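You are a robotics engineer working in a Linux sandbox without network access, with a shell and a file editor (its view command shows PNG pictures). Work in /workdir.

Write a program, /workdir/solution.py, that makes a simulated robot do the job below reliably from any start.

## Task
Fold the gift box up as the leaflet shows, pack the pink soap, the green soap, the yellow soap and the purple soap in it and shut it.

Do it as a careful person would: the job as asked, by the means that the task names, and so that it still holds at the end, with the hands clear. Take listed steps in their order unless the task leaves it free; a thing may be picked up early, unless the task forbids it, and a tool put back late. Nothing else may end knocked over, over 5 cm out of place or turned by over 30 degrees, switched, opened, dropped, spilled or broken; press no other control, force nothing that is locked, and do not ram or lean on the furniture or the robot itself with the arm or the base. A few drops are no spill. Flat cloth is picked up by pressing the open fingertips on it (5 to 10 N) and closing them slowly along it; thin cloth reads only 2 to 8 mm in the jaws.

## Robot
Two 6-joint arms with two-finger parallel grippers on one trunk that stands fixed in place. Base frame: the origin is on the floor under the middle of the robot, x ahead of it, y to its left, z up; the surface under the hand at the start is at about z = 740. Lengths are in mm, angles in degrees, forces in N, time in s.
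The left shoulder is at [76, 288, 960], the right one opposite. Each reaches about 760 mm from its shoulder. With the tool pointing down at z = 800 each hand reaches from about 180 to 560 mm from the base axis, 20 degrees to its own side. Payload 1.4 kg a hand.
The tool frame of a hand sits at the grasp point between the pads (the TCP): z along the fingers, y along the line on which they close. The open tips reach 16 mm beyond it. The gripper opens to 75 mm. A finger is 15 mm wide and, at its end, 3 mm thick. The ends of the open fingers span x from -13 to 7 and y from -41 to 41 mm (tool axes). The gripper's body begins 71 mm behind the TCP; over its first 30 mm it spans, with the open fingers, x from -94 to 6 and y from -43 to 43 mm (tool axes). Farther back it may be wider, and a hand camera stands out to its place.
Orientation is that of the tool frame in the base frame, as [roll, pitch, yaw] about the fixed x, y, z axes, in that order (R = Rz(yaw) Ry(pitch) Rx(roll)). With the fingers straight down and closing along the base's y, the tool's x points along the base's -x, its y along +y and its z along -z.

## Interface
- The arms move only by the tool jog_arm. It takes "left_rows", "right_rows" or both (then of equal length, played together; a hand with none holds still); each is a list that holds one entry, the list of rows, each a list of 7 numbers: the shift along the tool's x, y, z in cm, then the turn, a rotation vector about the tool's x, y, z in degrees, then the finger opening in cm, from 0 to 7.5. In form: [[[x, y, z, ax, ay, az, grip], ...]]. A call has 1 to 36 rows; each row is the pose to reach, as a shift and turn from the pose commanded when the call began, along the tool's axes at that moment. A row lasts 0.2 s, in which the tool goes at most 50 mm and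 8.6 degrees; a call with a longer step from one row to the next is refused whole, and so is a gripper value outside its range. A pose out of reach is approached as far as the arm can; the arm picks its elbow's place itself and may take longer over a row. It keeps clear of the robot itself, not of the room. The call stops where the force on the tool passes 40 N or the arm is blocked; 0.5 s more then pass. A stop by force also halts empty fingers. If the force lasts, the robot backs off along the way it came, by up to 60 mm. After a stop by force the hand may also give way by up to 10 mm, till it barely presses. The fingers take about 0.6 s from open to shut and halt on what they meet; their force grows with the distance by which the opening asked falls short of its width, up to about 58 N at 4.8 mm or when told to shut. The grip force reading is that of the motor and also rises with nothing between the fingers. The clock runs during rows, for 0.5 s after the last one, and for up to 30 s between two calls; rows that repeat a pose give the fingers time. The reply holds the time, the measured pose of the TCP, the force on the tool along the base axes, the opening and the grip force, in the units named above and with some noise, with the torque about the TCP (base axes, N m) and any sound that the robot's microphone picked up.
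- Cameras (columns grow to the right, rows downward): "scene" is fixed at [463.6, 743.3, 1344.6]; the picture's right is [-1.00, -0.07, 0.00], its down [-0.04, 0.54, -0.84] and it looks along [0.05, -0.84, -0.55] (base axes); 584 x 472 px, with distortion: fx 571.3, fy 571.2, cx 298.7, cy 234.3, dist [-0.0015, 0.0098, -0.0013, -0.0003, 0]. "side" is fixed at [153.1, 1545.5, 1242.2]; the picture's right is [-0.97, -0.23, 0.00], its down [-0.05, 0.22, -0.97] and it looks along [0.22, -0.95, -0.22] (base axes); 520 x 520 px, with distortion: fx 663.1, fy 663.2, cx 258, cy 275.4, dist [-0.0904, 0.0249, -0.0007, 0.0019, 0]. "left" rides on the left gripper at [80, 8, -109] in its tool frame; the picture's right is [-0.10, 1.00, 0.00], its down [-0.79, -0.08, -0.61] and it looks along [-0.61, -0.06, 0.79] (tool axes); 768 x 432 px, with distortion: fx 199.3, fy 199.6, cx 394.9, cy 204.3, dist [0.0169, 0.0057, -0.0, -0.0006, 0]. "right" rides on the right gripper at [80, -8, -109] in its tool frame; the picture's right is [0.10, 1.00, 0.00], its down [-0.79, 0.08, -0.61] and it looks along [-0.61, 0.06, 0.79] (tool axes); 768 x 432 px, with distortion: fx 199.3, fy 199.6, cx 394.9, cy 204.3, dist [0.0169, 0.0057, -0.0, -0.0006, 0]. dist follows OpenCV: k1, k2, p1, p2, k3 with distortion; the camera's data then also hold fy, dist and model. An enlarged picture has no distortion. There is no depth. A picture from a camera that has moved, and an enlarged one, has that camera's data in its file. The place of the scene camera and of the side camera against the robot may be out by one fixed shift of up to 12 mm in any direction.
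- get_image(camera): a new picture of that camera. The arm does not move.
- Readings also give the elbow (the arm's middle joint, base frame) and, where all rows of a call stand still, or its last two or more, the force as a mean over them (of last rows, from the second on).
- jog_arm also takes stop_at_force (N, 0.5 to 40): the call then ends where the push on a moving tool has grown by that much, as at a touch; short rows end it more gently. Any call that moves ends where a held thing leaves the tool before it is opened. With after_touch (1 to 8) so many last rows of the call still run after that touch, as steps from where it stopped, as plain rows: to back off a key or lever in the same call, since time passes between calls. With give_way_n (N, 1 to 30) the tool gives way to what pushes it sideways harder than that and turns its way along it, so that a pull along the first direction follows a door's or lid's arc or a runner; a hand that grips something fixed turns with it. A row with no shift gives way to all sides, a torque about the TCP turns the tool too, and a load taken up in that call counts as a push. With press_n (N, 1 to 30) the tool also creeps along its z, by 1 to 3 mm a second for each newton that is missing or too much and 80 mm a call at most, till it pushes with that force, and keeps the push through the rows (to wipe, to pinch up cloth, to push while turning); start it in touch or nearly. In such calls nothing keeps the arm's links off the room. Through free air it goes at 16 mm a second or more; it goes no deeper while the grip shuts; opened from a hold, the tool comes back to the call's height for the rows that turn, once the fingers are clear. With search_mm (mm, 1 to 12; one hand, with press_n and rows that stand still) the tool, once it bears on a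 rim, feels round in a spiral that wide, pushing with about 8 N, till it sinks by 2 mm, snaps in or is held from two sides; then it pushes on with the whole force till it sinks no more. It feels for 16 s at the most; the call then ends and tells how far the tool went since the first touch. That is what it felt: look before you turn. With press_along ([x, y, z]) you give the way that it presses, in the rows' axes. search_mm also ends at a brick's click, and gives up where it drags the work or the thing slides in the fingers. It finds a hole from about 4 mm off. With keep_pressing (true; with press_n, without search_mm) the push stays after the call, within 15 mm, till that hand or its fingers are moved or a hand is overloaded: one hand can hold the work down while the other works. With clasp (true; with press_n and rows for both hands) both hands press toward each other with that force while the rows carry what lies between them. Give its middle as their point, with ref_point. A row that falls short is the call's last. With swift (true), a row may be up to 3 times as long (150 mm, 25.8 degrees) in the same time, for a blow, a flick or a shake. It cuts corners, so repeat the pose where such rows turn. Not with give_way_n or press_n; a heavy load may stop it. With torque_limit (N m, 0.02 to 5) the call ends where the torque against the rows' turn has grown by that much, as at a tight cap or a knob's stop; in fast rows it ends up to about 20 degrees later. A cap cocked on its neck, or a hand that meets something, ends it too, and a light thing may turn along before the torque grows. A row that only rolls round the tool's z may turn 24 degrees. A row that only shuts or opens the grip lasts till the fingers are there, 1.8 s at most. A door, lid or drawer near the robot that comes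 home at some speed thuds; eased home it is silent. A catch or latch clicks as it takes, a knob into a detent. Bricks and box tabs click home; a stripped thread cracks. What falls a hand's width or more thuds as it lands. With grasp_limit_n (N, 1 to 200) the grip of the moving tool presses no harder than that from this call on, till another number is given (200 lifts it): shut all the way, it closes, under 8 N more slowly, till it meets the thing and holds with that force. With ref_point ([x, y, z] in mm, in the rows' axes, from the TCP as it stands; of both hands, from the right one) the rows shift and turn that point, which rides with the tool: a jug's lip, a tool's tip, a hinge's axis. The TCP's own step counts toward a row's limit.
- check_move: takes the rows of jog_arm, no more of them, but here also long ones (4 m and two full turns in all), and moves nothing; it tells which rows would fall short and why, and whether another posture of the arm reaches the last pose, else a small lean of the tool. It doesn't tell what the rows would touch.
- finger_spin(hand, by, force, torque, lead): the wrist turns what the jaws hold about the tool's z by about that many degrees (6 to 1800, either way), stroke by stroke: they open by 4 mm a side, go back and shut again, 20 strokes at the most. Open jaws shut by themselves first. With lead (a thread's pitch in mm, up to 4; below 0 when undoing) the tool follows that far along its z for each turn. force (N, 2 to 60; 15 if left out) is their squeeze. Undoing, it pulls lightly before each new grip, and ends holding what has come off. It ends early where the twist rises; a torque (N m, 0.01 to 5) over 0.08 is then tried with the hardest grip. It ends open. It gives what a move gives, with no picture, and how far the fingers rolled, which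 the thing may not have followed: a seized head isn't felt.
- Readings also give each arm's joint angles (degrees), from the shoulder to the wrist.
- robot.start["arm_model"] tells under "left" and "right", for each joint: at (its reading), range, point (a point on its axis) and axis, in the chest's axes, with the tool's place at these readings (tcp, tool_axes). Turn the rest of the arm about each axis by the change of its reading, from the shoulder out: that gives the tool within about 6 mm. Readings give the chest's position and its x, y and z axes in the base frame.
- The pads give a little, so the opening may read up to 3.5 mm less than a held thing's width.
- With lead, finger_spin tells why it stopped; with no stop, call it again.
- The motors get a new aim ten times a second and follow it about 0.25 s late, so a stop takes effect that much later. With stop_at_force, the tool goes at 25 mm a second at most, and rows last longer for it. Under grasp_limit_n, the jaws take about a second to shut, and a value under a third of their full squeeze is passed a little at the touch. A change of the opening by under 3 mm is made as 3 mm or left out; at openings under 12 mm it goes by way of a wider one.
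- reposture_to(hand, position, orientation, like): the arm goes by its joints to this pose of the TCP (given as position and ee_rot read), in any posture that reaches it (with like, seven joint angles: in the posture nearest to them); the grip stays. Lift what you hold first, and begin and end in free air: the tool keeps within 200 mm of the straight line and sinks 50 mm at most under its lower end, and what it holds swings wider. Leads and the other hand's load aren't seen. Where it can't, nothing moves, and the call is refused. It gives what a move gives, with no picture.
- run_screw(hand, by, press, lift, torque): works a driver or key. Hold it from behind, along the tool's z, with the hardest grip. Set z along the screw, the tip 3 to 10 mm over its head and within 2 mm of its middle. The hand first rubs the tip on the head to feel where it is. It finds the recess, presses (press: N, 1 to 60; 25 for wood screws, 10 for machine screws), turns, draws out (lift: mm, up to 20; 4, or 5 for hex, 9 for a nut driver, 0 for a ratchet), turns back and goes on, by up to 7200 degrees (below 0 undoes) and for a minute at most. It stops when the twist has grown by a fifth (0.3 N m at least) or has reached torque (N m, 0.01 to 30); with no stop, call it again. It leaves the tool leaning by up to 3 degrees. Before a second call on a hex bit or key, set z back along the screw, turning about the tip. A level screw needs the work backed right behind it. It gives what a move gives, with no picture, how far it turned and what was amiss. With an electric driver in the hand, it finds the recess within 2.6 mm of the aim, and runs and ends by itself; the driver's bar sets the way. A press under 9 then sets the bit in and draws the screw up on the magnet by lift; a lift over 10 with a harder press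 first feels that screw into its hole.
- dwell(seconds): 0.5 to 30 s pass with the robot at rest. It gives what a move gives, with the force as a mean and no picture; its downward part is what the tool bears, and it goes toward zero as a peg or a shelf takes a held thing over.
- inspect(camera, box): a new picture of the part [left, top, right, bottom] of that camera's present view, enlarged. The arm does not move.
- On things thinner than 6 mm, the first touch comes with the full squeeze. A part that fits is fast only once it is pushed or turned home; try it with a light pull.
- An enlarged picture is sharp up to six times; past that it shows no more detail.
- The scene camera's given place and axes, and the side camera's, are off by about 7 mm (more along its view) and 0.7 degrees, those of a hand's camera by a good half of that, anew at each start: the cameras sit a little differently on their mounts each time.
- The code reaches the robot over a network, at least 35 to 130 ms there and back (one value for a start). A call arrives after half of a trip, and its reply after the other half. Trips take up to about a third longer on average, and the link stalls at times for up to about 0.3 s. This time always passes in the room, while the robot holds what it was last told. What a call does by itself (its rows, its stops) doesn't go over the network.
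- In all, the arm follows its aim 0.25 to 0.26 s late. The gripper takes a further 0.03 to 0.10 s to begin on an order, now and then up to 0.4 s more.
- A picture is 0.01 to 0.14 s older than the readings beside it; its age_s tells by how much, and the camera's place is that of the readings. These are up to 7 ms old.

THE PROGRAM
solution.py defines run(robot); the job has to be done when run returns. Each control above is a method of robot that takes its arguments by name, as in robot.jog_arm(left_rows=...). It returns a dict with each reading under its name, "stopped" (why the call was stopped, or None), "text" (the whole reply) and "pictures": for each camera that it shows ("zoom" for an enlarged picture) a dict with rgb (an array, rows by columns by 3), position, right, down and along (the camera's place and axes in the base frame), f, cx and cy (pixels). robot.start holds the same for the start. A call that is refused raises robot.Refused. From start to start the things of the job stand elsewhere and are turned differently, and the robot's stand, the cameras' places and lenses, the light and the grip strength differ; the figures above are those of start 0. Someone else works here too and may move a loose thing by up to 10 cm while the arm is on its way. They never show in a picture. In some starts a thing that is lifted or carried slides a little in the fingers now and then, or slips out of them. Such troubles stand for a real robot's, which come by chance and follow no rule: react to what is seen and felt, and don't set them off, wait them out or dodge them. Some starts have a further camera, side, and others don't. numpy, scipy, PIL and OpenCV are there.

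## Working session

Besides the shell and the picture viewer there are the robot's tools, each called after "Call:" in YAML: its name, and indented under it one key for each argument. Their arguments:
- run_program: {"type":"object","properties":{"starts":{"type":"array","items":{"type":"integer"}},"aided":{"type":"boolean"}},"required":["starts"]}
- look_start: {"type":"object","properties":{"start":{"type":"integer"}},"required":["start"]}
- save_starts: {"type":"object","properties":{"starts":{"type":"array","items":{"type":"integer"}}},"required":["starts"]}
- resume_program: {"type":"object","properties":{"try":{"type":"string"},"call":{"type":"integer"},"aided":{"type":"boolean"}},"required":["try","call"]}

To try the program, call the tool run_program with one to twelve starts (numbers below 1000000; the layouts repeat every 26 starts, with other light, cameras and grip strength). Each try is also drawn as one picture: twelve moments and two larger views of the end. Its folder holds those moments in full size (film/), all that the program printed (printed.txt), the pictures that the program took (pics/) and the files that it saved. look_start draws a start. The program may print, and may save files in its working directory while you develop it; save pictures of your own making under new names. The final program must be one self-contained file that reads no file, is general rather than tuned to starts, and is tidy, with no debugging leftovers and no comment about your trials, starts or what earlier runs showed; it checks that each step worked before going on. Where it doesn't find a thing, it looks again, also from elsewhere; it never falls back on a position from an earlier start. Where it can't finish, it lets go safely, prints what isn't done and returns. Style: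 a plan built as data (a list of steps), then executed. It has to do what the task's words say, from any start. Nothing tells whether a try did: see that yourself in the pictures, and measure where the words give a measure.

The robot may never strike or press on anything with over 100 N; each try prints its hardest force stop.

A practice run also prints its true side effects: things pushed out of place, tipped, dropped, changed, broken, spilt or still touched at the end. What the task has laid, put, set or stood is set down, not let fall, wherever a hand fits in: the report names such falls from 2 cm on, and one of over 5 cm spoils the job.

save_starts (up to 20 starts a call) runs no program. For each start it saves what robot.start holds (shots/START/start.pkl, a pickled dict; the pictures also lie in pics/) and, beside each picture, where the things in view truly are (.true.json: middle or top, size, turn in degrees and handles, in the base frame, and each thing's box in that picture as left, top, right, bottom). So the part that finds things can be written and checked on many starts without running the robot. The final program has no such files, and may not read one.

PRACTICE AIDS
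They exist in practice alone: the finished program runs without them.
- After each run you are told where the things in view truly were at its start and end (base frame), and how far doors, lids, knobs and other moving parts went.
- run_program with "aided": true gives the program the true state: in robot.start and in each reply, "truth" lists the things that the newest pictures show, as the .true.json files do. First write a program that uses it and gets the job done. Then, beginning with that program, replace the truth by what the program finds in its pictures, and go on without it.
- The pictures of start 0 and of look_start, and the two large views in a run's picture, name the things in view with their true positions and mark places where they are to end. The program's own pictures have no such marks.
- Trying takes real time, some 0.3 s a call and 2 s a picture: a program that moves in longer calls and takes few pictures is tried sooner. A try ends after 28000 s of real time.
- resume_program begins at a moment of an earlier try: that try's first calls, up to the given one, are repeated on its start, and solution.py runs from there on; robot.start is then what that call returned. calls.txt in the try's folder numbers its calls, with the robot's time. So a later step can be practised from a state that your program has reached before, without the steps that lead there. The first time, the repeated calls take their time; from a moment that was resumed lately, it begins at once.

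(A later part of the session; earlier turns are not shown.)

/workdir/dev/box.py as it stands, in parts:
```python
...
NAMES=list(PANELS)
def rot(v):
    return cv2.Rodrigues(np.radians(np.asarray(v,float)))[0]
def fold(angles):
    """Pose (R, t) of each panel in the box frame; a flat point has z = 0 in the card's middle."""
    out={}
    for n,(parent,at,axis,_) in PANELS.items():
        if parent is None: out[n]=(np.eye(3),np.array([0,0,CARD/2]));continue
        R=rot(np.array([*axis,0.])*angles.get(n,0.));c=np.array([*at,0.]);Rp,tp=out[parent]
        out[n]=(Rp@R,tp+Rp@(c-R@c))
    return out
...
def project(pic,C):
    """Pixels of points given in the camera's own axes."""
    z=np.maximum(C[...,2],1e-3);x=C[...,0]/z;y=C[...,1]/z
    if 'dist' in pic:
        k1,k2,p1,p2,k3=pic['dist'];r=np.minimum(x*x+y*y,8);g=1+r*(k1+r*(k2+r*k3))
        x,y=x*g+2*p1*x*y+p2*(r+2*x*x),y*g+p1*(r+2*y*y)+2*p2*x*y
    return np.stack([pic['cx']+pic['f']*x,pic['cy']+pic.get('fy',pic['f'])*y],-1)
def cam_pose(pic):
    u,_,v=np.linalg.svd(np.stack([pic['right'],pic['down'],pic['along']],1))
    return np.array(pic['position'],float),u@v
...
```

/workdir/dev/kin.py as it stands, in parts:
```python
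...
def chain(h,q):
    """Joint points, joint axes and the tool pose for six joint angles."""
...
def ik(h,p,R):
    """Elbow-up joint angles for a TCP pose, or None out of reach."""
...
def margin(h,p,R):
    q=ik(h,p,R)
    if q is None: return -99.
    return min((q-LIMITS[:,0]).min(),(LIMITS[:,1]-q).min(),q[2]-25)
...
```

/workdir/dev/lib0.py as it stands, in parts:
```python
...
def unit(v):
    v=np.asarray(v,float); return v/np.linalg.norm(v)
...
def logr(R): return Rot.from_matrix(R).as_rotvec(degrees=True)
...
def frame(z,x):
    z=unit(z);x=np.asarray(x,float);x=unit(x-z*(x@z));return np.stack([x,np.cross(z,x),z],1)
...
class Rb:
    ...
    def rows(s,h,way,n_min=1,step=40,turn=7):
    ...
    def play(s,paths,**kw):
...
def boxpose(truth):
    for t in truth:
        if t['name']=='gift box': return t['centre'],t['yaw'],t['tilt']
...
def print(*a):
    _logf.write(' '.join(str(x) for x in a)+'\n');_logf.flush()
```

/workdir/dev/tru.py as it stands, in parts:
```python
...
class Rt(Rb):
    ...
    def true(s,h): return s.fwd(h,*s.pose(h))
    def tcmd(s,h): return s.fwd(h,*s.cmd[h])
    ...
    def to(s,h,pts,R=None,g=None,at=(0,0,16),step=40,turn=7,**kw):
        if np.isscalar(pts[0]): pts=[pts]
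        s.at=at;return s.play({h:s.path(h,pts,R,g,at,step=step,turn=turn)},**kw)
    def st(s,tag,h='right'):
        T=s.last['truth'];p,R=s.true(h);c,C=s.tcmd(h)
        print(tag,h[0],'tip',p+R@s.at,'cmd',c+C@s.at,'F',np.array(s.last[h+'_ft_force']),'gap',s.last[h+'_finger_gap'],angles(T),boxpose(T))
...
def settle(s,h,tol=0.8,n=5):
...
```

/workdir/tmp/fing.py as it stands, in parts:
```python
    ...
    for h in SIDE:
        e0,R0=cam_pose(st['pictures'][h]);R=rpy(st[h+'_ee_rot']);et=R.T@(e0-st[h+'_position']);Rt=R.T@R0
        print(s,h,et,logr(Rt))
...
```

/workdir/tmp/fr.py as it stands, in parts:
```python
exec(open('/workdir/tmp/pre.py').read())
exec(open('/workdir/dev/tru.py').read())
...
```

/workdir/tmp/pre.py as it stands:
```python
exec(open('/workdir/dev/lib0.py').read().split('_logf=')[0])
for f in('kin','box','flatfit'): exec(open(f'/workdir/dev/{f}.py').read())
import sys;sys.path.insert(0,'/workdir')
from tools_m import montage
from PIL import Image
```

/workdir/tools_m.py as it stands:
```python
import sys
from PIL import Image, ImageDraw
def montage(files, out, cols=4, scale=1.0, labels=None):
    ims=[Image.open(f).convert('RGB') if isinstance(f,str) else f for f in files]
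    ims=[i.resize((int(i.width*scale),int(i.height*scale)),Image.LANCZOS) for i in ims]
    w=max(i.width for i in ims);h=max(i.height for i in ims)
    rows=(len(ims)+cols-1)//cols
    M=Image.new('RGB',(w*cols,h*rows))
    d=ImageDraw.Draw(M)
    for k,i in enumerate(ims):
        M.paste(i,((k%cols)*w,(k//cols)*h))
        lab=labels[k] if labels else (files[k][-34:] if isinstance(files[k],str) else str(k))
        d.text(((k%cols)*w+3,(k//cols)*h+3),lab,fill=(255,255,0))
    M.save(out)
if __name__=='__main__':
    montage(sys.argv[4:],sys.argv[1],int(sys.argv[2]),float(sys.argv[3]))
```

```bash
cd /workdir; d=$(ls -d runs/* | tail -1); cat $d/log.txt
```

```text
   settle [1.8, 1.2, 1.2, 2.2, 1.2] [-0.12, -0.52, 0.58, -0.39, -0.24, -0.16]
down l tip [402.4 200.9 744.9] cmd [400.8 200.5 738. ] F [-1.7 -0.3  6. ] gap 75.0  ([401.0, 130.0, 741.0], -90.0, 0)
in l tip [402.3 196.3 742.5] cmd [400.8 184.6 738. ] F [-3.1  3.5  3.5] gap 75.0  ([401.0, 129.0, 742.0], -90.0, 0)
press l tip [402.7 196.6 738.6] cmd [400.8 189.6 687. ] F [-0.7  6.8 28.4] gap 74.4  ([401.0, 129.0, 741.0], -90.0, 0)
squeeze l tip [402.5 194.4 738.5] cmd [400.8 189.6 687. ] F [-0.2  4.7 28.5] gap 67.8  ([401.0, 130.0, 741.0], -90.0, 0)
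lean 6 l tip [402.7 196.2 739. ] cmd [400.8 189.6 687. ] F [-2.7  4.9 27.2] gap 67.2 ls=11.5 ([401.0, 130.0, 741.0], -90.0, 0)
lean 12 l tip [402.3 196.7 739.1] cmd [400.9 189.6 687. ] F [-0.7  1.9 23.1] gap 64.0 ls=21.4 ([401.0, 130.0, 741.0], -90.0, 0)
lean 18 l tip [401.7 196.8 735.6] cmd [400.9 189.6 687. ] F [-4.5  0.7 23.8] gap 46.2 ls=8.7 ([402.0, 130.0, 741.0], -90.0, 0)
lean 24 l tip [402.2 194.9 731.8] cmd [400.9 189.6 687.1] F [-1.  -3.2 20.4] gap 32.0 ls=8.7 ([402.0, 131.0, 741.0], -90.0, 0)
open l tip [403.1 211.5 741. ] cmd [400.9 189.6 687.1] F [ 2.1  0.8 22.1] gap 74.0 ls=8.7 ([402.0, 132.0, 741.0], -90.0, 0)
off l tip [401.2 190.6 787.8] cmd [400.8 189.6 790. ] F [ 0.9 -1.5 -0.9] gap 75.0 ls=8.7 ([401.0, 129.0, 742.0], -90.0, 0)
   settle [1.5, 1.7, 2.6, 1.9, 1.3] [-0.29, 0.36, -0.54, 0.28, -0.16, -0.16]
down l tip [402.3 199.1 744.9] cmd [400.8 199.5 738. ] F [-1.1 -0.3  5.9] gap 75.0 ls=8.7 ([401.0, 129.0, 742.0], -90.0, 0)
in l tip [401.2 192.8 742.5] cmd [400.8 183.6 738. ] F [-4.8  3.1  4.9] gap 75.0 ls=8.7 ([401.0, 129.0, 742.0], -90.0, 0)
press l tip [401.2 193.1 738.5] cmd [400.8 189.  687. ] F [-5.1  5.4 27.7] gap 74.8 ls=8.7 ([401.0, 129.0, 741.0], -90.0, 0)
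squeeze l tip [401.4 192.2 738.7] cmd [400.8 189.  687. ] F [-1.8  4.6 27.8] gap 71.0 ls=8.7 ([402.0, 130.0, 741.0], -90.0, 0)
lean 6 l tip [401.3 192.8 738.9] cmd [400.8 189.  687. ] F [-5.1  4.7 27. ] gap 70.0 ls=20.1 ([402.0, 129.0, 741.0], -90.0, 0)
lean 12 l tip [401.1 194.  738.6] cmd [400.9 189.  687. ] F [-4.3  5.  25.2] gap 65.2 ls=30.0 ([402.0, 129.0, 741.0], -90.0, 0)
lean 18 l tip [401.4 200.1 735.2] cmd [400.9 189.  687. ] F [ 1.2  0.9 21.6] gap 45.2 ls=31.4 ([402.0, 125.0, 741.0], -90.0, 0)
lean 24 l tip [401.  200.7 733.6] cmd [400.9 189.  687.1] F [-3.6  1.7 21.6] gap 44.8 ls=37.5 ([402.0, 125.0, 741.0], -90.0, 0)
open l tip [401.6 212.8 740.2] cmd [400.9 189.  687.1] F [-1.3  1.6 21.5] gap 73.6 ls=14.9 ([402.0, 125.0, 741.0], -90.0, 0)
off l tip [401.6 187.5 790. ] cmd [400.8 189.  790. ] F [ 2.7 -0.3  0.4] gap 74.8 ls=14.9 ([402.0, 122.0, 742.0], -90.0, 0)
   settle [2.8, 4.2, 3.2, 1.4, 0.6] [0.12, 0.36, -0.4, 0.28, -0.16, -0.16]
down l tip [404.  192.1 744.8] cmd [401.8 192.5 738. ] F [-0.6  0.8  6.1] gap 74.8 ls=14.9 ([402.0, 122.0, 742.0], -90.0, 0)
in l tip [402.9 183.6 742.8] cmd [401.8 176.6 738. ] F [-1.4  1.7  2.9] gap 74.8 ls=14.9 ([402.0, 121.0, 742.0], -90.0, 0)
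press l tip [402.8 184.1 738.6] cmd [401.8 179.9 687. ] F [-4.   5.7 28.1] gap 74.4 ls=14.9 ([402.0, 121.0, 741.0], -90.0, 0)
squeeze l tip [405.5 188.8 738.9] cmd [401.8 179.9 687. ] F [-2.2  5.6 28.6] gap 43.8 ls=18.7 ([403.0, 115.0, 741.0], -90.0, 0)
lean 6 l tip [405.4 202.  739.3] cmd [401.9 180.  687. ] F [-1.2  5.2 26.4] gap 43.0 ls=30.0 ([403.0, 115.0, 741.0], -90.0, 0)
open l tip [405.9 214.8 742.2] cmd [401.9 180.  687. ] F [-1.7  9.3 27.4] gap 74.0 ls=14.4 ([403.0, 114.0, 741.0], -90.0, 0)
off l tip [400.8 181.2 787.3] cmd [401.9 180.  790. ] F [ 2.4 -0.1 -1.6] gap 75.0 ls=14.4 ([402.0, 106.0, 742.0], -89.0, 0)
```

```bash
cd /workdir; tail -3 runs/021_start22/calls.txt; tail -2 runs/020_start22/calls.txt; head -2 runs/020_start22/calls.txt
cat > dev/e5.py <<'EOF'
def run(robot):
    b=Rt(robot);h='left'
    b.cmd=RES
    robot.get_image(camera='scene');b.last=robot.dwell(seconds=0.5)
    def lean(a): return frame([0,np.sin(np.radians(a)),-np.cos(np.radians(a))],[-1,0,0])
    def geo():
        c,yaw,_=boxpose(b.last['truth']);return c[0],c[1]+86.5
    x,y=geo()
    b.to(h,[x,y+75,790],lean(-35),0)
    b.to('right',[x,y-130,790],lean(35),0);b.to('right',[x,y-130,705],step=10);b.st('hold')
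    b.to(h,[x,y+70,740],step=10);b.st('low',h)
    b.to(h,[x,y+35,741],step=10);b.st('under',h)
    for a,t in [(45,.5),(60,.5),(60,10),(75,.5),(90,.5),(90,20),(105,.5),(120,.5),(135,.5),(150,.5),(150,20)]:
        A=np.radians(a);r=32;P=[[x,y+r*np.cos(u)+5*np.sin(u),741.4+r*np.sin(u)-5*np.cos(u)] for u in np.linspace(np.radians(20),A,6)]
        b.to(h,[(p,lean(-35+min(30,max(0,k*a/6-60)*.4))) for k,p in enumerate(P)],step=10);b.last=robot.dwell(seconds=t);b.st(f'in {a} {t}',h)
        b.to(h,[(p,lean(-35)) for p in P[::-1]]+[[x,y+60,750]],step=10);b.st('     back',h)
    b.last=robot.dwell(seconds=30);b.st('wait',h)
    robot.get_image(camera='scene')
EOF
cat > mk.sh <<'EOF'
#!/bin/bash
# mk.sh eN [run]  : build; with run, embed the last commanded pose of that run
cat dev/lib0.py dev/kin.py dev/tru.py > solution.py
if [ -n "$2" ]; then python3 - "$2" >> solution.py <<'PY'
import pickle,sys,glob
H=pickle.load(open(glob.glob('runs/'+sys.argv[1]+'*')[0]+'/hist.pkl','rb'))
c=H[-1][0];print('RES={'+','.join("'%s':(np.array(%r),np.array(%r))"%(h,c[h][0].tolist(),c[h][1].tolist()) for h in c)+'}')
PY
fi
cat dev/$1.py >> solution.py
EOF
chmod +x mk.sh; ./mk.sh e5 021
```

```text
44 62.0 s jog_arm
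45 63.0 s jog_arm
46 64.3 s jog_arm
47 62.5 s jog_arm
48 62.7 s get_image
1 0.1 s get_image
2 1.8 s jog_arm
```

Call:
resume_program:
  try: "021_start22"
  call: 46
  aided: true

```text
start 22: the program ran to its end; ended at 229 s after 42 calls; force stops 0; side effects: gift box is still touched; picture: runs/022_start22/film.png
truly, at the start (base frame, mm): gift box middle [401.0, 130.0, 741.0], turned -90.0 degrees; soap middle [421.0, -88.0, 754.0], turned 79.0 degrees; gift box inside top [403.0, 130.0, 743.0], turned -90.0 degrees; soap middle [488.0, -101.0, 754.0], turned 119.0 degrees; soap middle [554.0, -113.0, 754.0], turned 159.0 degrees; soap middle [621.0, -126.0, 754.0], turned -161.0 degrees; gift box front wall middle [316.0, 130.0, 741.0], turned to -0.0 degrees (shut 90.0, open 0.0); gift box left front ear middle [314.0, 241.0, 741.0], turned to -0.0 degrees (shut 90.0, open 0.0); gift box left side middle [402.0, 241.0, 741.0], turned to -0.0 degrees (shut 90.0, open 0.0); gift box wall top middle [288.0, 130.0, 741.0], turned to -0.0 degrees (shut 90.0, open 0.0); gift box inner wall middle [261.0, 130.0, 741.0], turned to -0.0 degrees (shut 90.0, open 0.0); gift box back wall middle [487.0, 130.0, 741.0], turned to -0.0 degrees (shut 90.0, open 0.0); gift box left back ear middle [487.0, 240.0, 741.0], turned to 0.0 degrees (shut 90.0, open 0.0); gift box right front ear middle [314.0, 20.0, 741.0], turned to -0.0 degrees (shut 90.0, open 0.0); gift box right side middle [401.0, 19.0, 741.0], turned to -0.0 degrees (shut 90.0, open 0.0); soap tray middle [521.0, -107.0, 745.0], turned -101.0 degrees
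truly, at the end (base frame, mm): gift box middle [411.0, 113.0, 741.0], turned -89.0 degrees; soap middle [421.0, -88.0, 754.0], turned 79.0 degrees; gift box inside top [413.0, 113.0, 743.0], turned -89.0 degrees; soap middle [488.0, -101.0, 754.0], turned 119.0 degrees; soap middle [554.0, -113.0, 754.0], turned 159.0 degrees; soap middle [621.0, -126.0, 754.0], turned -161.0 degrees; gift box left side middle [410.0, 204.0, 765.0], turned to 78.3 degrees (shut 90.0, open 0.0); gift box right side middle [413.0, 2.0, 742.0], turned to 0.1 degrees (shut 90.0, open 0.0); gift box back wall middle [497.0, 114.0, 741.0], turned to 0.0 degrees (shut 90.0, open 0.0); gift box left front ear middle [322.0, 203.0, 765.0], turned to -1.0 degrees (shut 90.0, open 0.0); gift box left back ear middle [495.0, 206.0, 765.0], turned to -1.0 degrees (shut 90.0, open 0.0); gift box right back ear middle [498.0, 4.0, 742.0], turned to 0.1 degrees (shut 90.0, open 0.0); gift box front wall middle [325.0, 111.0, 742.0], turned to 0.0 degrees (shut 90.0, open 0.0); gift box right front ear middle [326.0, 1.0, 742.0], turned to 0.1 degrees (shut 90.0, open 0.0); gift box wall top middle [298.0, 111.0, 742.0], turned to -0.0 degrees (shut 90.0, open 0.0); gift box inner wall middle [271.0, 110.0, 742.0], turned to -0.0 degrees (shut 90.0, open 0.0)
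truly, parts that move: gift box front wall turns from 90 (shut) to 0 (open) degrees: -0 at the start, -0 to 0.3 on the way, 0 at the end; gift box left front ear turns from 90 (shut) to 0 (open) degrees: -0 at the start, -1 to -0 on the way, -1 at the end; gift box left side turns from 90 (shut) to 0 (open) degrees: -0 at the start, -0 to 132.1 on the way, 78.3 at the end; gift box wall top turns from 90 (shut) to 0 (open) degrees: -0 at the start, -0 to -0 on the way, -0 at the end; gift box inner wall turns from 90 (shut) to 0 (open) degrees: -0 at the start, -0 to -0 on the way, -0 at the end; gift box back wall turns from 90 (shut) to 0 (open) degrees: -0 at the start, -0 to 0.1 on the way, 0 at the end; gift box left back ear turns from 90 (shut) to 0 (open) degrees: 0 at the start, -1 to 0 on the way, -1 at the end; gift box right front ear turns from 90 (shut) to 0 (open) degrees: -0 at the start, -0 to 0.1 on the way, 0.1 at the end
```

```bash
cd /workdir; d=$(ls -d runs/* | tail -1); cat $d/log.txt
```

```text
hold r tip [410.6  76.1 743.6] cmd [401.9  62.4 705. ] F [-3.1 -4.5 10. ] gap 0.0 ls=14.4 ([407.0, 119.0, 741.0], -89.0, 0)
low l tip [403.1 263.3 740.8] cmd [401.9 262.5 740. ] F [-0.2  0.7  0.9] gap 0.0 ls=14.4 ([407.0, 119.0, 741.0], -89.0, 0)
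under l tip [405.5 251.  740.5] cmd [401.9 227.5 741. ] F [1.1 9.9 4. ] gap 0.0 ls=14.2 ([407.0, 119.0, 741.0], -89.0, 0)
in 45 0.5 l tip [405.6 246.6 753.4] cmd [401.9 218.7 760.5] F [-0.2  8.   0.9] gap 0.0 ls=29.8 ([407.0, 119.0, 741.0], -89.0, 0)
     back l tip [401.7 255.9 747.1] cmd [401.9 252.5 750. ] F [-0.4  0.   0.2] gap 0.0 ls=17.0 ([407.0, 119.0, 741.0], -89.0, 0)
in 60 0.5 l tip [404.5 245.1 757.2] cmd [401.9 212.8 766.6] F [0.3 8.6 1.1] gap 0.0 ls=30.9 ([408.0, 117.0, 741.0], -89.0, 0)
     back l tip [401.1 255.3 747.8] cmd [401.9 252.5 750. ] F [-2.8 -0.6  1. ] gap 0.0 ls=15.0 ([408.0, 117.0, 741.0], -89.0, 0)
in 60 10 l tip [403.1 246.5 757.9] cmd [401.9 212.8 766.6] F [-0.1  9.9  1. ] gap 0.0 ls=27.3 ([409.0, 116.0, 741.0], -89.0, 0)
     back l tip [400.9 255.6 746.3] cmd [401.9 252.5 750. ] F [-4.3 -0.8  1.9] gap 0.0 ls=12.0 ([409.0, 116.0, 741.0], -89.0, 0)
in 75 0.5 l tip [402.3 245.4 760.9] cmd [401.9 205.6 771. ] F [ 0.8 10.7  2.5] gap 0.0 ls=30.0 ([409.0, 116.0, 741.0], -89.0, 0)
     back l tip [400.6 255.8 748.1] cmd [401.9 252.5 750. ] F [0.3 0.2 0.1] gap 0.0 ls=12.8 ([409.0, 116.0, 741.0], -90.0, 0)
in 90 0.5 l tip [403.  238.  765.3] cmd [401.9 197.5 773.4] F [ 0.9 10.   2.6] gap 0.0 ls=34.8 ([411.0, 111.0, 741.0], -89.0, 0)
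     back l tip [400.8 255.8 747.5] cmd [401.9 252.5 750. ] F [-0.2  0.   0.7] gap 0.0 ls=12.1 ([411.0, 111.0, 741.0], -89.0, 0)
in 90 20 l tip [403.9 236.9 766.9] cmd [401.9 197.5 773.4] F [ 1.4 10.2  3.1] gap 0.0 ls=36.9 ([411.0, 110.0, 741.0], -89.0, 0)
     back l tip [401.6 255.4 748.8] cmd [401.9 252.5 750. ] F [-1.6 -1.6  1.3] gap 0.0 ls=13.7 ([411.0, 110.0, 741.0], -89.0, 0)
in 105 0.5 l tip [404.9 235.4 767.5] cmd [401.9 189.1 773.6] F [ 1.7 10.8  3.9] gap 0.0 ls=37.9 ([411.0, 110.0, 741.0], -89.0, 0)
     back l tip [401.1 255.4 748.9] cmd [401.9 252.5 750. ] F [-1.8 -1.1 -0.2] gap 0.0 ls=15.3 ([411.0, 110.0, 741.0], -89.0, 0)
in 120 0.5 l tip [404.  233.2 770. ] cmd [401.9 180.9 771.6] F [ 1.  12.8  4.9] gap 0.0 ls=41.4 ([411.0, 110.0, 741.0], -89.0, 0)
     back l tip [401.4 254.4 748.7] cmd [401.9 252.5 750. ] F [-1.5 -0.8  0.8] gap 0.0 ls=32.4 ([411.0, 110.0, 741.0], -89.0, 0)
in 135 0.5 l tip [402.2 196.  765.1] cmd [401.9 173.5 767.6] F [-1.1  5.2  0.5] gap 0.0 ls=99.2 ([411.0, 110.0, 741.0], -89.0, 0)
     back l tip [400.8 253.7 749.1] cmd [401.9 252.5 750. ] F [-1.5 -0.1  0.6] gap 0.0 ls=55.7 ([411.0, 111.0, 741.0], -89.0, 0)
in 150 0.5 l tip [402.7 186.6 763.3] cmd [401.9 167.4 761.8] F [-1.1  4.   2.1] gap 0.0 ls=121.2 ([411.0, 111.0, 741.0], -89.0, 0)
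     back l tip [401.4 253.7 748.4] cmd [401.9 252.5 750. ] F [-0.2 -0.5  0.5] gap 0.0 ls=68.9 ([411.0, 111.0, 741.0], -89.0, 0)
in 150 20 l tip [402.7 182.1 762.7] cmd [401.9 167.4 761.8] F [-1.4  4.   1.2] gap 0.0 ls=132.1 ([411.0, 111.0, 741.0], -89.0, 0)
     back l tip [400.2 251.5 748.9] cmd [401.9 252.5 750. ] F [-2.2 -0.9  0.9] gap 0.0 ls=78.3 ([411.0, 111.0, 741.0], -89.0, 0)
wait l tip [401.1 252.  749.1] cmd [401.9 252.5 750. ] F [-0.2 -0.3  0.5] gap 0.0 ls=78.3 ([411.0, 113.0, 741.0], -89.0, 0)
```

```bash
cd /workdir
python3 tools_m.py tmp/a.png 2 0.8 $(ls runs/020_start22/pics/*zoom*.png | tail -3 | head -2) $(ls runs/018_start22/pics/*zoom*.png | head -1) $(ls runs/022_start22/pics/*scene*.png | tail -1)
```

```text
(no output)
```

View /workdir/tmp/a.png

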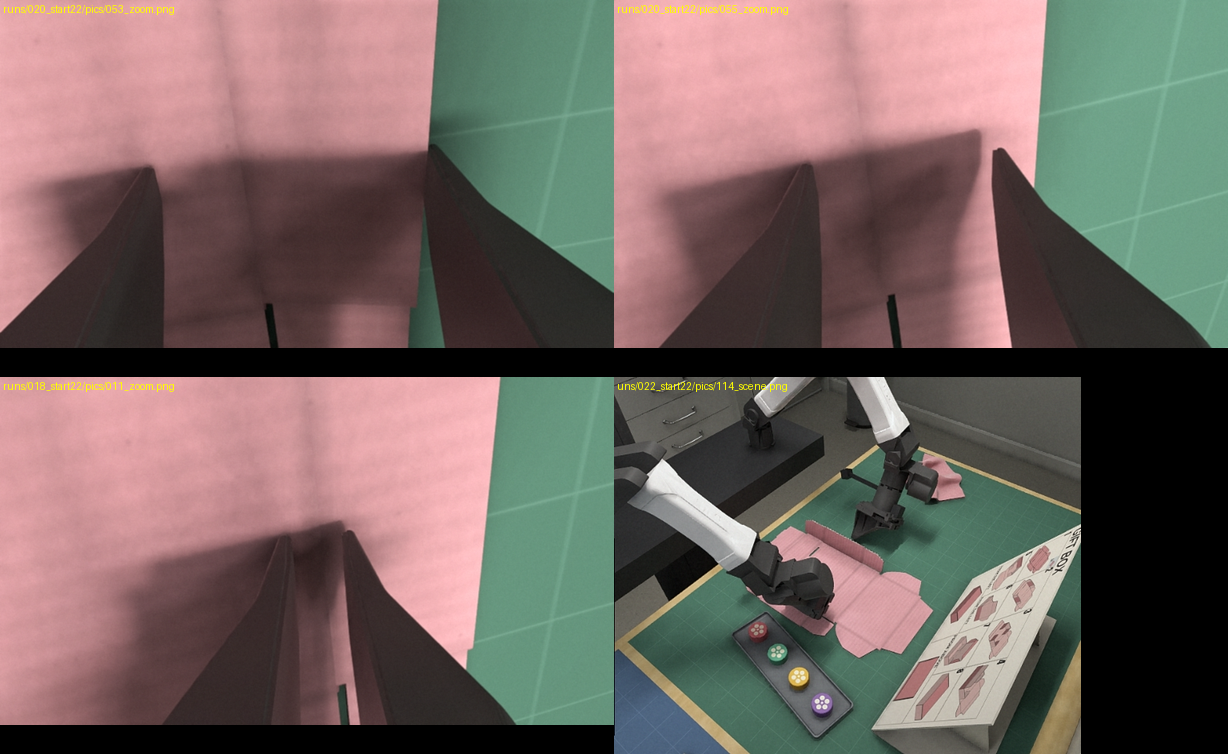

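```bash
cd /workdir; cat > tmp/map.py <<'EOF'
exec(open('/workdir/tmp/pre.py').read())
ims=[]
S=0.28
X,Y=np.meshgrid(np.arange(1000,100,-1/S),np.arange(650,-400,-1/S),indexing='ij')
P=np.stack([X,Y,np.full_like(X,741)],-1)
px=lambda x,y:(int((650-y)*S),int((1000-x)*S))
for s in range(26):
    st=pickle.load(open(f'shots/{s}/start.pkl','rb'))
    out=np.zeros(X.shape+(3,),np.uint8)
    for cam in('side','right','left','scene'):
        pic=st['pictures'].get(cam)
        if pic is None: continue
        e,R=cam_pose(pic);C=(P-e)@R;u=project(pic,C).astype(np.float32);H,W=pic['rgb'].shape[:2]
        ok=(C[...,2]>0)&(u[...,0]>0)&(u[...,0]<W-1)&(u[...,1]>0)&(u[...,1]<H-1)&(np.hypot(C[...,0],C[...,1])<2.2*C[...,2])
        out[ok]=cv2.remap(pic['rgb'],u[...,0],u[...,1],cv2.INTER_LINEAR)[ok]
    out=(255*(out/255.)**.7).astype(np.uint8)
    for x in(200,400,600,800): cv2.line(out,px(x,650),px(x,-400),(255,255,0),1)
    for y in(-200,0,200,400): cv2.line(out,px(100,y),px(1000,y),(255,255,0) if y else (255,0,0),1)
    cv2.putText(out,str(s),(5,20),0,.7,(255,255,255),2)
    ims.append(out)
ims+=[ims[0]*0]*4
Image.fromarray(np.vstack([np.hstack(ims[i:i+5]) for i in range(0,15,5)])).save('tmp/a.png')
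Image.fromarray(np.vstack([np.hstack(ims[i:i+5]) for i in range(15,30,5)])).save('tmp/b.png')
import json,glob
for s in range(26):
    T={}
    for f in glob.glob(f'shots/{s}/pics/*.true.json'):
        for t in json.load(open(f))['things']: T[t['name']]=t
    b=T['gift box'];t=T['soap tray'];R=rot([0,0,t['yaw']])[:2,:2];c=np.array([[a*45,d*140] for a in(-1,1) for d in(-1,1)])@R.T+t['centre'][:2]
    print(s,b['centre'][:2],b['yaw'],'tray',t['centre'][:2],t['yaw'],'x',c[:,0].min().round(),c[:,0].max().round(),'ymax',c[:,1].max().round(),'at x',c[c[:,1].argmax(),0].round())
EOF
python3 tmp/map.py
```

```text
0 [457.0, 23.0] 77.0 tray [544.0, -183.0] 81.0 x 399.0 689.0 ymax -117.0 at x 413.0Traceback (most recent call last):
  File "/workdir/tmp/map.py", line 29, in <module>
    b=T['gift box'];t=T['soap tray'];R=rot([0,0,t['yaw']])[:2,:2];c=np.array([[a*45,d*140] for a in(-1,1) for d in(-1,1)])@R.T+t['centre'][:2]
                      ~^^^^^^^^^^^^^
KeyError: 'soap tray'
```

View /workdir/tmp/a.png

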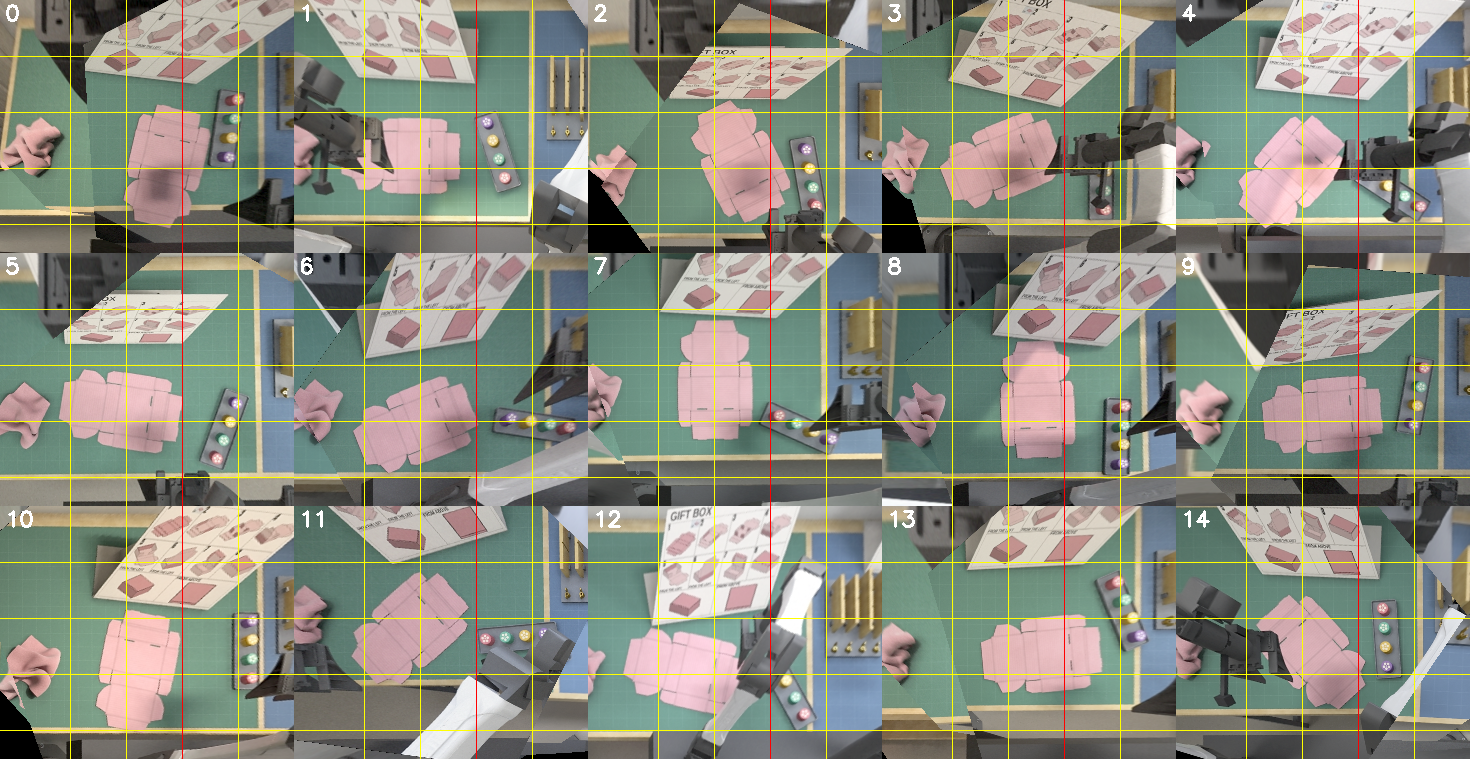

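View /workdir/tmp/b.png

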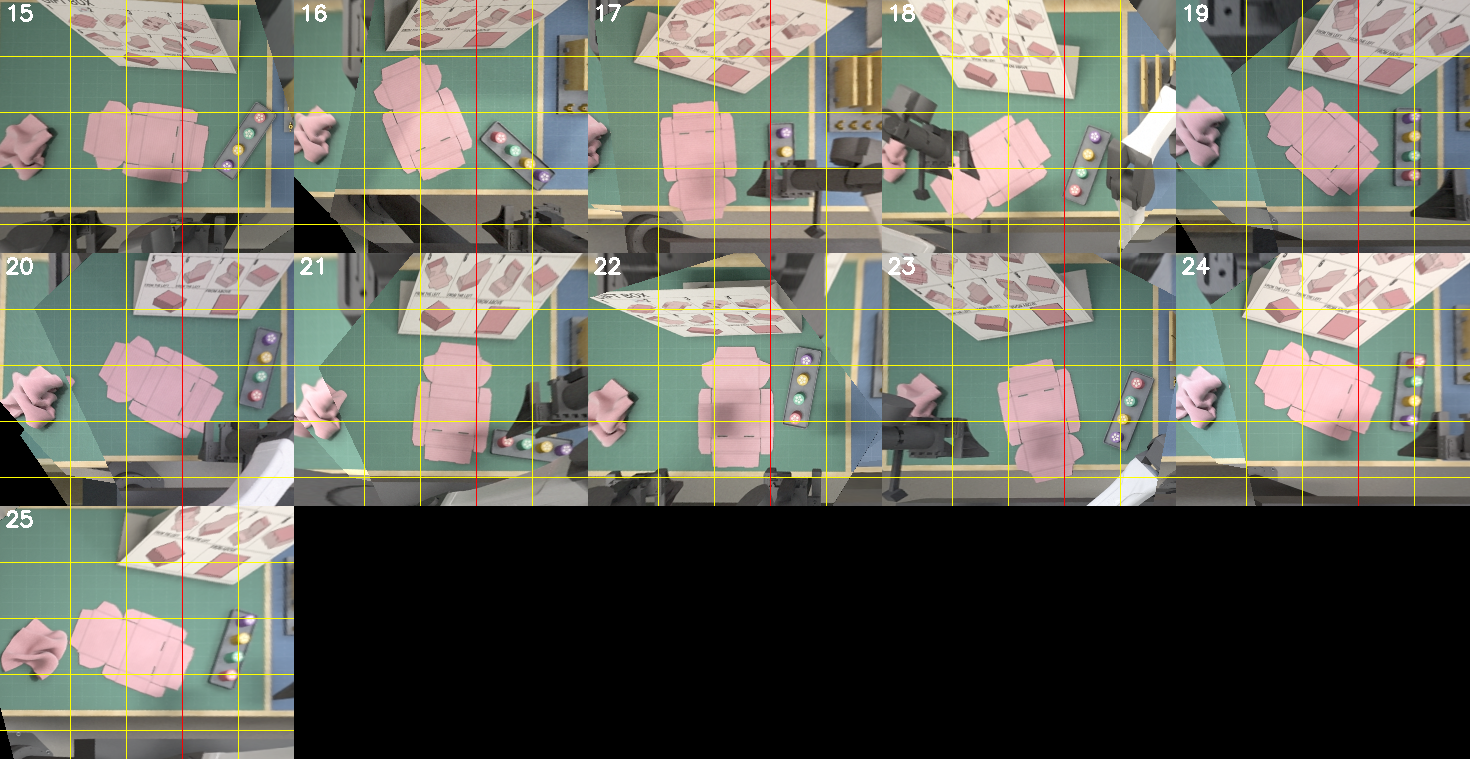

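```bash
cd /workdir
cat > dev/ops.py <<'EOF'
TN={'front wall':'front','wall top':'top','inner wall':'inner','back wall':'back','lid':'lid','lid flap':'flap','right side':'side+','left side':'side-','right front ear':'fear+','left front ear':'fear-','right back ear':'bear+','left back ear':'bear-','right lid wing':'wing+','left lid wing':'wing-'}
ZFIX={'left':0.,'right':3.}
UP=np.array([0,0,1.])
class Dev(Rt):
    def __init__(s,robot):
        Rb.__init__(s,robot);s.A={n:0. for n in NAMES};s.at=np.array([0,0,16.])
        if RES: s.cmd=RES['cmd'];s.A=RES['A'];s.grip=RES['grip']
        s.look()
    def fwd(s,h,p,R):
        p,R=Rt.fwd(s,h,p,R);return p+R[:,2]*ZFIX[h],R
    def back(s,h,p,R): return Rt.back(s,h,p-R[:,2]*ZFIX[h],R)
    def look(s,cam='scene'):
        s.r.get_image(camera=cam);s.last=s.r.dwell(seconds=.5);s.upd()
    def upd(s):
        for t in s.last['truth']:
            n=t['name'][9:]
            if n in TN: s.A[TN[n]]=t['now']
            if t['name']=='gift box': s.c=np.array([*t['centre'][:2],740.]);s.B=rot([0,0,t['yaw']]);s.tilt=t['tilt'];s.yaw=t['yaw']
    def st(s,tag,h='left'):
        s.upd();p,R=s.true(h);c,C=s.tcmd(h);f=lambda v:np.round(s.B.T@v,1).tolist()
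        print(tag,h[0],'at',f(p+R@s.at-s.c),'lag',f(c+C@s.at-p-R@s.at),f(logr(C@R.T)),'g',s.last[h+'_finger_gap'],'|',' '.join('%s=%.0f'%(n,a) for n,a in s.A.items() if abs(a)>1.5),'|',s.c[:2],s.yaw,s.tilt)
    def mark(s,name):
        print('== MARK',name,s.last['clock']);pickle.dump(dict(cmd=s.cmd,A=s.A,grip=s.grip,clock=s.last['clock']),open(f'mark_{name}.pkl','wb'))
    def W(s,way,flip):
        F=np.diag([flip,flip,1.]);return [(s.c+s.B@p,s.B@R@F,g) for p,R,g in way]
    def score(s,h,way,flip): return min(margin(h,p,R) for p,R,g in s.W(way,flip))
    def pick(s,h,way):
        sc={f:s.score(h,way,f) for f in(1,-1)};print('   flips',{k:round(float(v)) for k,v in sc.items()});s.flip=max(sc,key=sc.get);return s.flip
    def run(s,h,way,step=12,turn=5,flip=None,**kw):
        w=s.W(way,flip or s.flip)
        for p,R,g in w:
            if margin(h,p,R)<0: print('MARGIN',p,ik(h,p,R))
        return s.play({h:s.rows(h,[(*s.back(h,p,R),g) for p,R,g in w],step=step,turn=turn)},**kw)
    def travel(s,h,way,high=120,flip=None):
        p1,R1,g=s.W(way[:1],flip or s.flip)[0];p0,R0=s.tcmd(h);z=max(p0[2],p1[2],740+high)
        a=np.r_[p0[:2],z];b=np.r_[p1[:2],z];q0,q1=ik(h,a,R0),ik(h,b,R1)
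        w=[(a,R0,s.grip[h])]+[(*chain(h,q0+(q1-q0)*k/8)[2:],g) for k in range(1,9)]+[(p1,R1,g)]
        s.play({h:s.rows(h,[(*s.back(h,p,R),g) for p,R,g in w])})
def hp(pt,z,y,g,at=(0,0,16)):
    z=unit(z);y=np.asarray(y,float);y=unit(y-z*(y@z));R=np.stack([np.cross(y,z),y,z],1)
    return np.asarray(pt,float)-R@np.asarray(at,float),R,g
def cs(a): return np.cos(np.radians(a)),np.sin(np.radians(a))
def leanp(pt,out,a,g,side=0):
    """hand closing along `out`, top leaning inward by a; pt is the inner (side=-1), outer (+1) or middle fingertip"""
    c,s=cs(a);out=np.asarray(out,float);return hp(pt,out*s-UP*c,out*c+UP*s,g,(0,side*g/2,16))
def raise_(b,h,panel,pt,out,L,sq,press,lean):
    """pt: point of the crease on the table"""
    out=np.array(out,float);pt=np.array(pt,float);a0=b.A[panel];e=L*cs(a0)[0]+1.4*cs(a0)[1];g=74
    way=[leanp(pt+out*(e+7)+UP*25,out,-6,g,1)]
    b.pick(h,way+[leanp(pt,out,lean,g,-1)]);b.travel(h,way);b.run(h,way);b.settle(h,1.5,2)
    b.run(h,[leanp(pt+out*(e+7)-UP*4,out,-6,g,1)]);b.run(h,[leanp(pt+out*(e-7)-UP*3,out,-6,g,1)]);b.st('in',h)
    A=pt+out*(e-g)+UP*(3-press)
    b.run(h,[leanp(A,out,-1,g,-1)]);p,R,_=leanp(A,out,-1,g,-1)
    b.run(h,[(p,R,0)],grasp_limit_n=sq);b.st('squeeze',h);g=b.last[h+'_finger_gap']
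    A=p+R@[0,-g/2,16];k=(g-(L+g-e)*.0)
    w=[]
    for a in np.linspace(0,lean,int(lean/5)+2)[1:]:
        d=g-e;ph=np.radians(a0)+np.radians(a)*(L+d)/L;gg=np.hypot(d+L*np.cos(ph),L*(np.sin(ph)-cs(a0)[1]))
        w.append(leanp(A,out,a,gg,-1)[:2]+(0,))
    b.run(h,w,step=20,turn=6);b.st('leaned',h)
    b.run(h,[leanp(A+UP*(press+5)+out*6,out,lean*.8,75,-1),leanp(A+UP*(press+55),out,0,75,-1)],grasp_limit_n=200,step=25);b.st('off',h)
def held(b,panel,uv,dz,g,back=0,shift=0,**ang):
    R,t=fold({**b.A,**ang})[panel];z=R@[*dz,0];return hp(t+R@[*uv,shift]-z*back,z,R[:,2],g)
def crease_side(b,h,sg,target):
    n='side+' if sg>0 else 'side-';H=lambda a,g,r=24,**k:held(b,n,(sg*(86.5+r),0),(-sg,0),g,**k,**{n:a})
    a0=b.A[n];a1=float(np.clip(a0+15,75,90));sh=-(48*cs(a1-a0)[1])/2
    way=[H(a1,60,back=45,shift=sh)]
    b.pick(h,way+[H(target,0)]);b.travel(h,way);b.run(h,[H(a1,60,shift=sh)]);b.st('astride',h)
    b.run(h,[H(a1,g,shift=sh*g/60) for g in(48,36,24,12,0)],grasp_limit_n=30);b.run(h,[H(a1,0)]*2);b.st('gripped',h)
    b.run(h,[H(a,0) for a in np.linspace(a1,target,8)]);b.st('over',h)
    b.run(h,[H(a,0) for a in np.linspace(target,.66*(target-15),6)]);b.run(h,[H(.66*(target-15),30)],grasp_limit_n=200);b.run(h,[H(90,30,back=50)],step=25);b.st('off',h)
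EOF
cat > dev/e6.py <<'EOF'
def run(robot):
    b=Dev(robot);h='left'
    for sg,n in((-1,'side-'),(1,'side+')):
        for k in range(5):
            a=b.A[n]
            if a>38: break
            raise_(b,h,n,(sg*86.5,0,0),(sg,0,0),48.2,*((14,45,20) if a<4 else (7,35,36)))
        else: return
        b.mark('up'+n)
        crease_side(b,h,sg,148)
        b.mark(n)
    b.look()
EOF
cat > mk.sh <<'EOF'
#!/bin/bash
# mk.sh eN [run mark]
cat dev/lib0.py dev/kin.py dev/box.py dev/tru.py dev/ops.py > solution.py
python3 - "$2" "$3" <<'PY'
import pickle,sys,glob
out='RES=None\n'
if sys.argv[1]:
    d=glob.glob('runs/'+sys.argv[1]+'*')[0];m=pickle.load(open(f'{d}/mark_{sys.argv[2]}.pkl','rb'))
    out='RES=pickle.loads(%r)\n'%pickle.dumps(m)
    L=[l.split() for l in open(d+'/calls.txt')]
    print(d,[l for l in L if abs(float(l[1])-m['clock'])<.25])
open('solution.py','a').write(out)
PY
cat dev/$1.py >> solution.py
EOF
./mk.sh e6
```

```text
(no output)
```

Call:
run_program:
  starts: [22]
  aided: true

```text
start 22: the program ran to its end; ended at 97 s after 48 calls; force stops 0; side effects: none; picture: runs/023_start22/film.png
truly, at the start (base frame, mm): gift box middle [401.0, 130.0, 741.0], turned -90.0 degrees; soap middle [421.0, -88.0, 754.0], turned 79.0 degrees; gift box inside top [403.0, 130.0, 743.0], turned -90.0 degrees; soap middle [488.0, -101.0, 754.0], turned 119.0 degrees; soap middle [554.0, -113.0, 754.0], turned 159.0 degrees; soap middle [621.0, -126.0, 754.0], turned -161.0 degrees; gift box front wall middle [316.0, 130.0, 741.0], turned to -0.0 degrees (shut 90.0, open 0.0); gift box left front ear middle [314.0, 241.0, 741.0], turned to -0.0 degrees (shut 90.0, open 0.0); gift box left side middle [402.0, 241.0, 741.0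], turned to -0.0 degrees (shut 90.0, open 0.0); gift box wall top middle [288.0, 130.0, 741.0], turned to -0.0 degrees (shut 90.0, open 0.0); gift box inner wall middle [261.0, 130.0, 741.0], turned to -0.0 degrees (shut 90.0, open 0.0); gift box back wall middle [487.0, 130.0, 741.0], turned to -0.0 degrees (shut 90.0, open 0.0); gift box left back ear middle [487.0, 240.0, 741.0], turned to 0.0 degrees (shut 90.0, open 0.0); gift box right front ear middle [314.0, 20.0, 741.0], turned to -0.0 degrees (shut 90.0, open 0.0); gift box right side middle [401.0, 19.0, 741.0], turned to -0.0 degrees (shut 90.0, open 0.0); soap tray middle [521.0, -107.0, 745.0], turned -101.0 degrees
truly, at the end (base frame, mm): gift box middle [404.0, 103.0, 742.0], turned -89.0 degrees; soap middle [421.0, -88.0, 754.0], turned 79.0 degrees; gift box inside top [406.0, 103.0, 743.0], turned -89.0 degrees; soap middle [488.0, -101.0, 754.0], turned 119.0 degrees; soap middle [554.0, -113.0, 754.0], turned 159.0 degrees; soap middle [621.0, -126.0, 754.0], turned -161.0 degrees; gift box left side middle [403.0, 212.0, 748.0], turned to 16.4 degrees (shut 90.0, open 0.0); gift box left back ear middle [488.0, 213.0, 748.0], turned to 0.0 degrees (shut 90.0, open 0.0); gift box left front ear middle [316.0, 211.0, 748.0], turned to -0.0 degrees (shut 90.0, open 0.0); gift box back wall middle [490.0, 104.0, 742.0], turned to -0.0 degrees (shut 90.0, open 0.0); gift box front wall middle [319.0, 102.0, 742.0], turned to 0.1 degrees (shut 90.0, open 0.0); gift box wall top middle [291.0, 101.0, 742.0], turned to -0.0 degrees (shut 90.0, open 0.0); gift box left lid wing middle [572.0, 204.0, 742.0], turned to 0.1 degrees (shut 90.0, open 0.0); gift box inner wall middle [264.0, 101.0, 742.0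], turned to -0.0 degrees (shut 90.0, open 0.0); gift box lid middle [571.0, 105.0, 742.0], turned to 0.0 degrees (shut 90.0, open 0.0); gift box right side middle [406.0, -8.0, 742.0], turned to 0.1 degrees (shut 90.0, open 0.0)
truly, parts that move: gift box front wall turns from 90 (shut) to 0 (open) degrees: -0 at the start, -0 to 0.1 on the way, 0.1 at the end; gift box left front ear turns from 90 (shut) to 0 (open) degrees: -0 at the start, -0 to -0 on the way, -0 at the end; gift box left side turns from 90 (shut) to 0 (open) degrees: -0 at the start, -0 to 16.4 on the way, 16.4 at the end; gift box wall top turns from 90 (shut) to 0 (open) degrees: -0 at the start, -0 to -0 on the way, -0 at the end; gift box inner wall turns from 90 (shut) to 0 (open) degrees: -0 at the start, -0 to -0 on the way, -0 at the end; gift box back wall turns from 90 (shut) to 0 (open) degrees: -0 at the start, -0 to -0 on the way, -0 at the end; gift box left back ear turns from 90 (shut) to 0 (open) degrees: 0 at the start, 0 to 0 on the way, 0 at the end; gift box right front ear turns from 90 (shut) to 0 (open) degrees: -0 at the start, -0 to -0 on the way, -0 at the end
```

```bash
cd /workdir; d=$(ls -d runs/* | tail -1); cat $d/log.txt
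```

```text
   flips {1: 43, -1: -53}
   settle [1.2] [0.0, 0.0, 0.0, 0.0, 0.0, 0.0]
in l at [-97.9, -0.2, 3.2] lag [6.9, 0.0, -2.3] [-0.2, -1.0, -0.0] g 75.0 |  | [401. 130.] -90.0 0
squeeze l at [-98.4, -0.1, -1.7] lag [0.6, -0.1, -40.9] [0.8, 0.9, -0.2] g 74.0 |  | [401. 130.] -90.0 0
leaned l at [-96.2, 0.1, 10.9] lag [0.8, -1.2, -40.6] [0.5, -0.3, 0.5] g 62.4 | side-=10 | [402. 129.] -90.0 0
off l at [-99.6, -1.4, 54.5] lag [0.3, 1.3, 3.5] [0.0, -0.2, 0.3] g 75.0 | side-=10 | [402. 128.] -90.0 0
   flips {1: 30, -1: -53}
   settle [2.7, 1.6] [-0.24, 0.43, -0.4, 0.28, -0.22, 0.0]
in l at [-97.6, -0.7, 3.7] lag [4.2, 0.5, -2.8] [-0.1, -0.8, 0.2] g 75.0 | side-=10 | [402. 125.] -90.0 0
squeeze l at [-99.2, -0.5, -1.1] lag [1.0, 0.3, -31.5] [0.6, 1.0, 0.0] g 73.2 | side-=10 | [402. 124.] -90.0 0
leaned l at [-91.4, 0.7, 16.6] lag [4.5, -1.8, -31.6] [0.9, -2.0, 1.9] g 48.2 | side-=11 | [403. 121.] -90.0 0
off l at [-98.4, 0.2, 55.8] lag [0.3, 0.6, 2.2] [0.3, -0.5, 0.1] g 74.8 | side-=11 | [402. 121.] -90.0 0
   flips {1: 29, -1: -51}
   settle [2.1, 0.7] [-0.12, 0.51, -0.4, 0.0, -0.16, -0.16]
in l at [-96.6, -1.5, 3.5] lag [5.3, 0.4, -2.6] [-0.3, -0.9, 0.2] g 74.8 | side-=11 | [403. 120.] -90.0 0
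squeeze l at [-99.0, -1.2, -1.2] lag [0.8, 1.0, -31.4] [0.8, 0.9, -0.1] g 72.8 | side-=11 | [403. 119.] -90.0 0
leaned l at [-85.7, 1.0, 8.1] lag [0.9, -2.1, -23.3] [0.4, -1.5, 1.7] g 18.6 | side-=11 | [404. 118.] -90.0 0
off l at [-97.7, 0.9, 56.6] lag [-0.6, -0.1, 1.4] [0.4, -0.1, 0.1] g 74.4 | side-=11 | [403. 118.] -90.0 0
   flips {1: 28, -1: -51}
   settle [3.1, 1.4] [0.12, 0.36, 0.4, -0.54, -0.16, 0.0]
in l at [-97.1, -1.4, 3.0] lag [6.7, 0.2, -2.1] [0.1, -0.9, 0.1] g 74.4 | side-=11 | [404. 118.] -90.0 0
squeeze l at [-99.1, -1.0, -1.0] lag [1.0, 0.8, -31.7] [1.0, 0.7, -0.1] g 72.8 | side-=11 | [404. 117.] -90.0 0
leaned l at [-93.8, 0.5, 16.7] lag [6.1, -1.5, -31.9] [0.8, -2.4, 2.0] g 48.4 | side-=13 | [405. 113.] -90.0 0
off l at [-98.9, -1.2, 56.2] lag [-0.3, 2.0, 1.9] [0.4, -0.4, -0.2] g 75.0 | side-=13 | [404. 112.] -90.0 0
   flips {1: 27, -1: -50}
   settle [3.3, 2.0] [0.12, -0.36, 0.44, 0.28, -0.16, 0.0]
in l at [-96.5, 1.4, 3.4] lag [3.5, 0.1, -2.5] [-0.2, -0.7, 0.2] g 75.0 | side-=13 | [404. 109.] -89.0 0
squeeze l at [-98.2, 2.2, -1.2] lag [0.4, -2.3, -31.4] [0.3, 1.0, 0.2] g 73.4 | side-=13 | [404. 108.] -89.0 0
leaned l at [-92.6, 1.1, 16.8] lag [5.1, -3.7, -32.5] [0.2, -2.4, 2.1] g 49.0 | side-=16 | [405. 103.] -90.0 0
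off l at [-97.1, 1.4, 56.6] lag [-0.5, 1.1, 1.4] [0.5, -0.3, -0.1] g 74.8 | side-=16 | [404. 103.] -89.0 0
```

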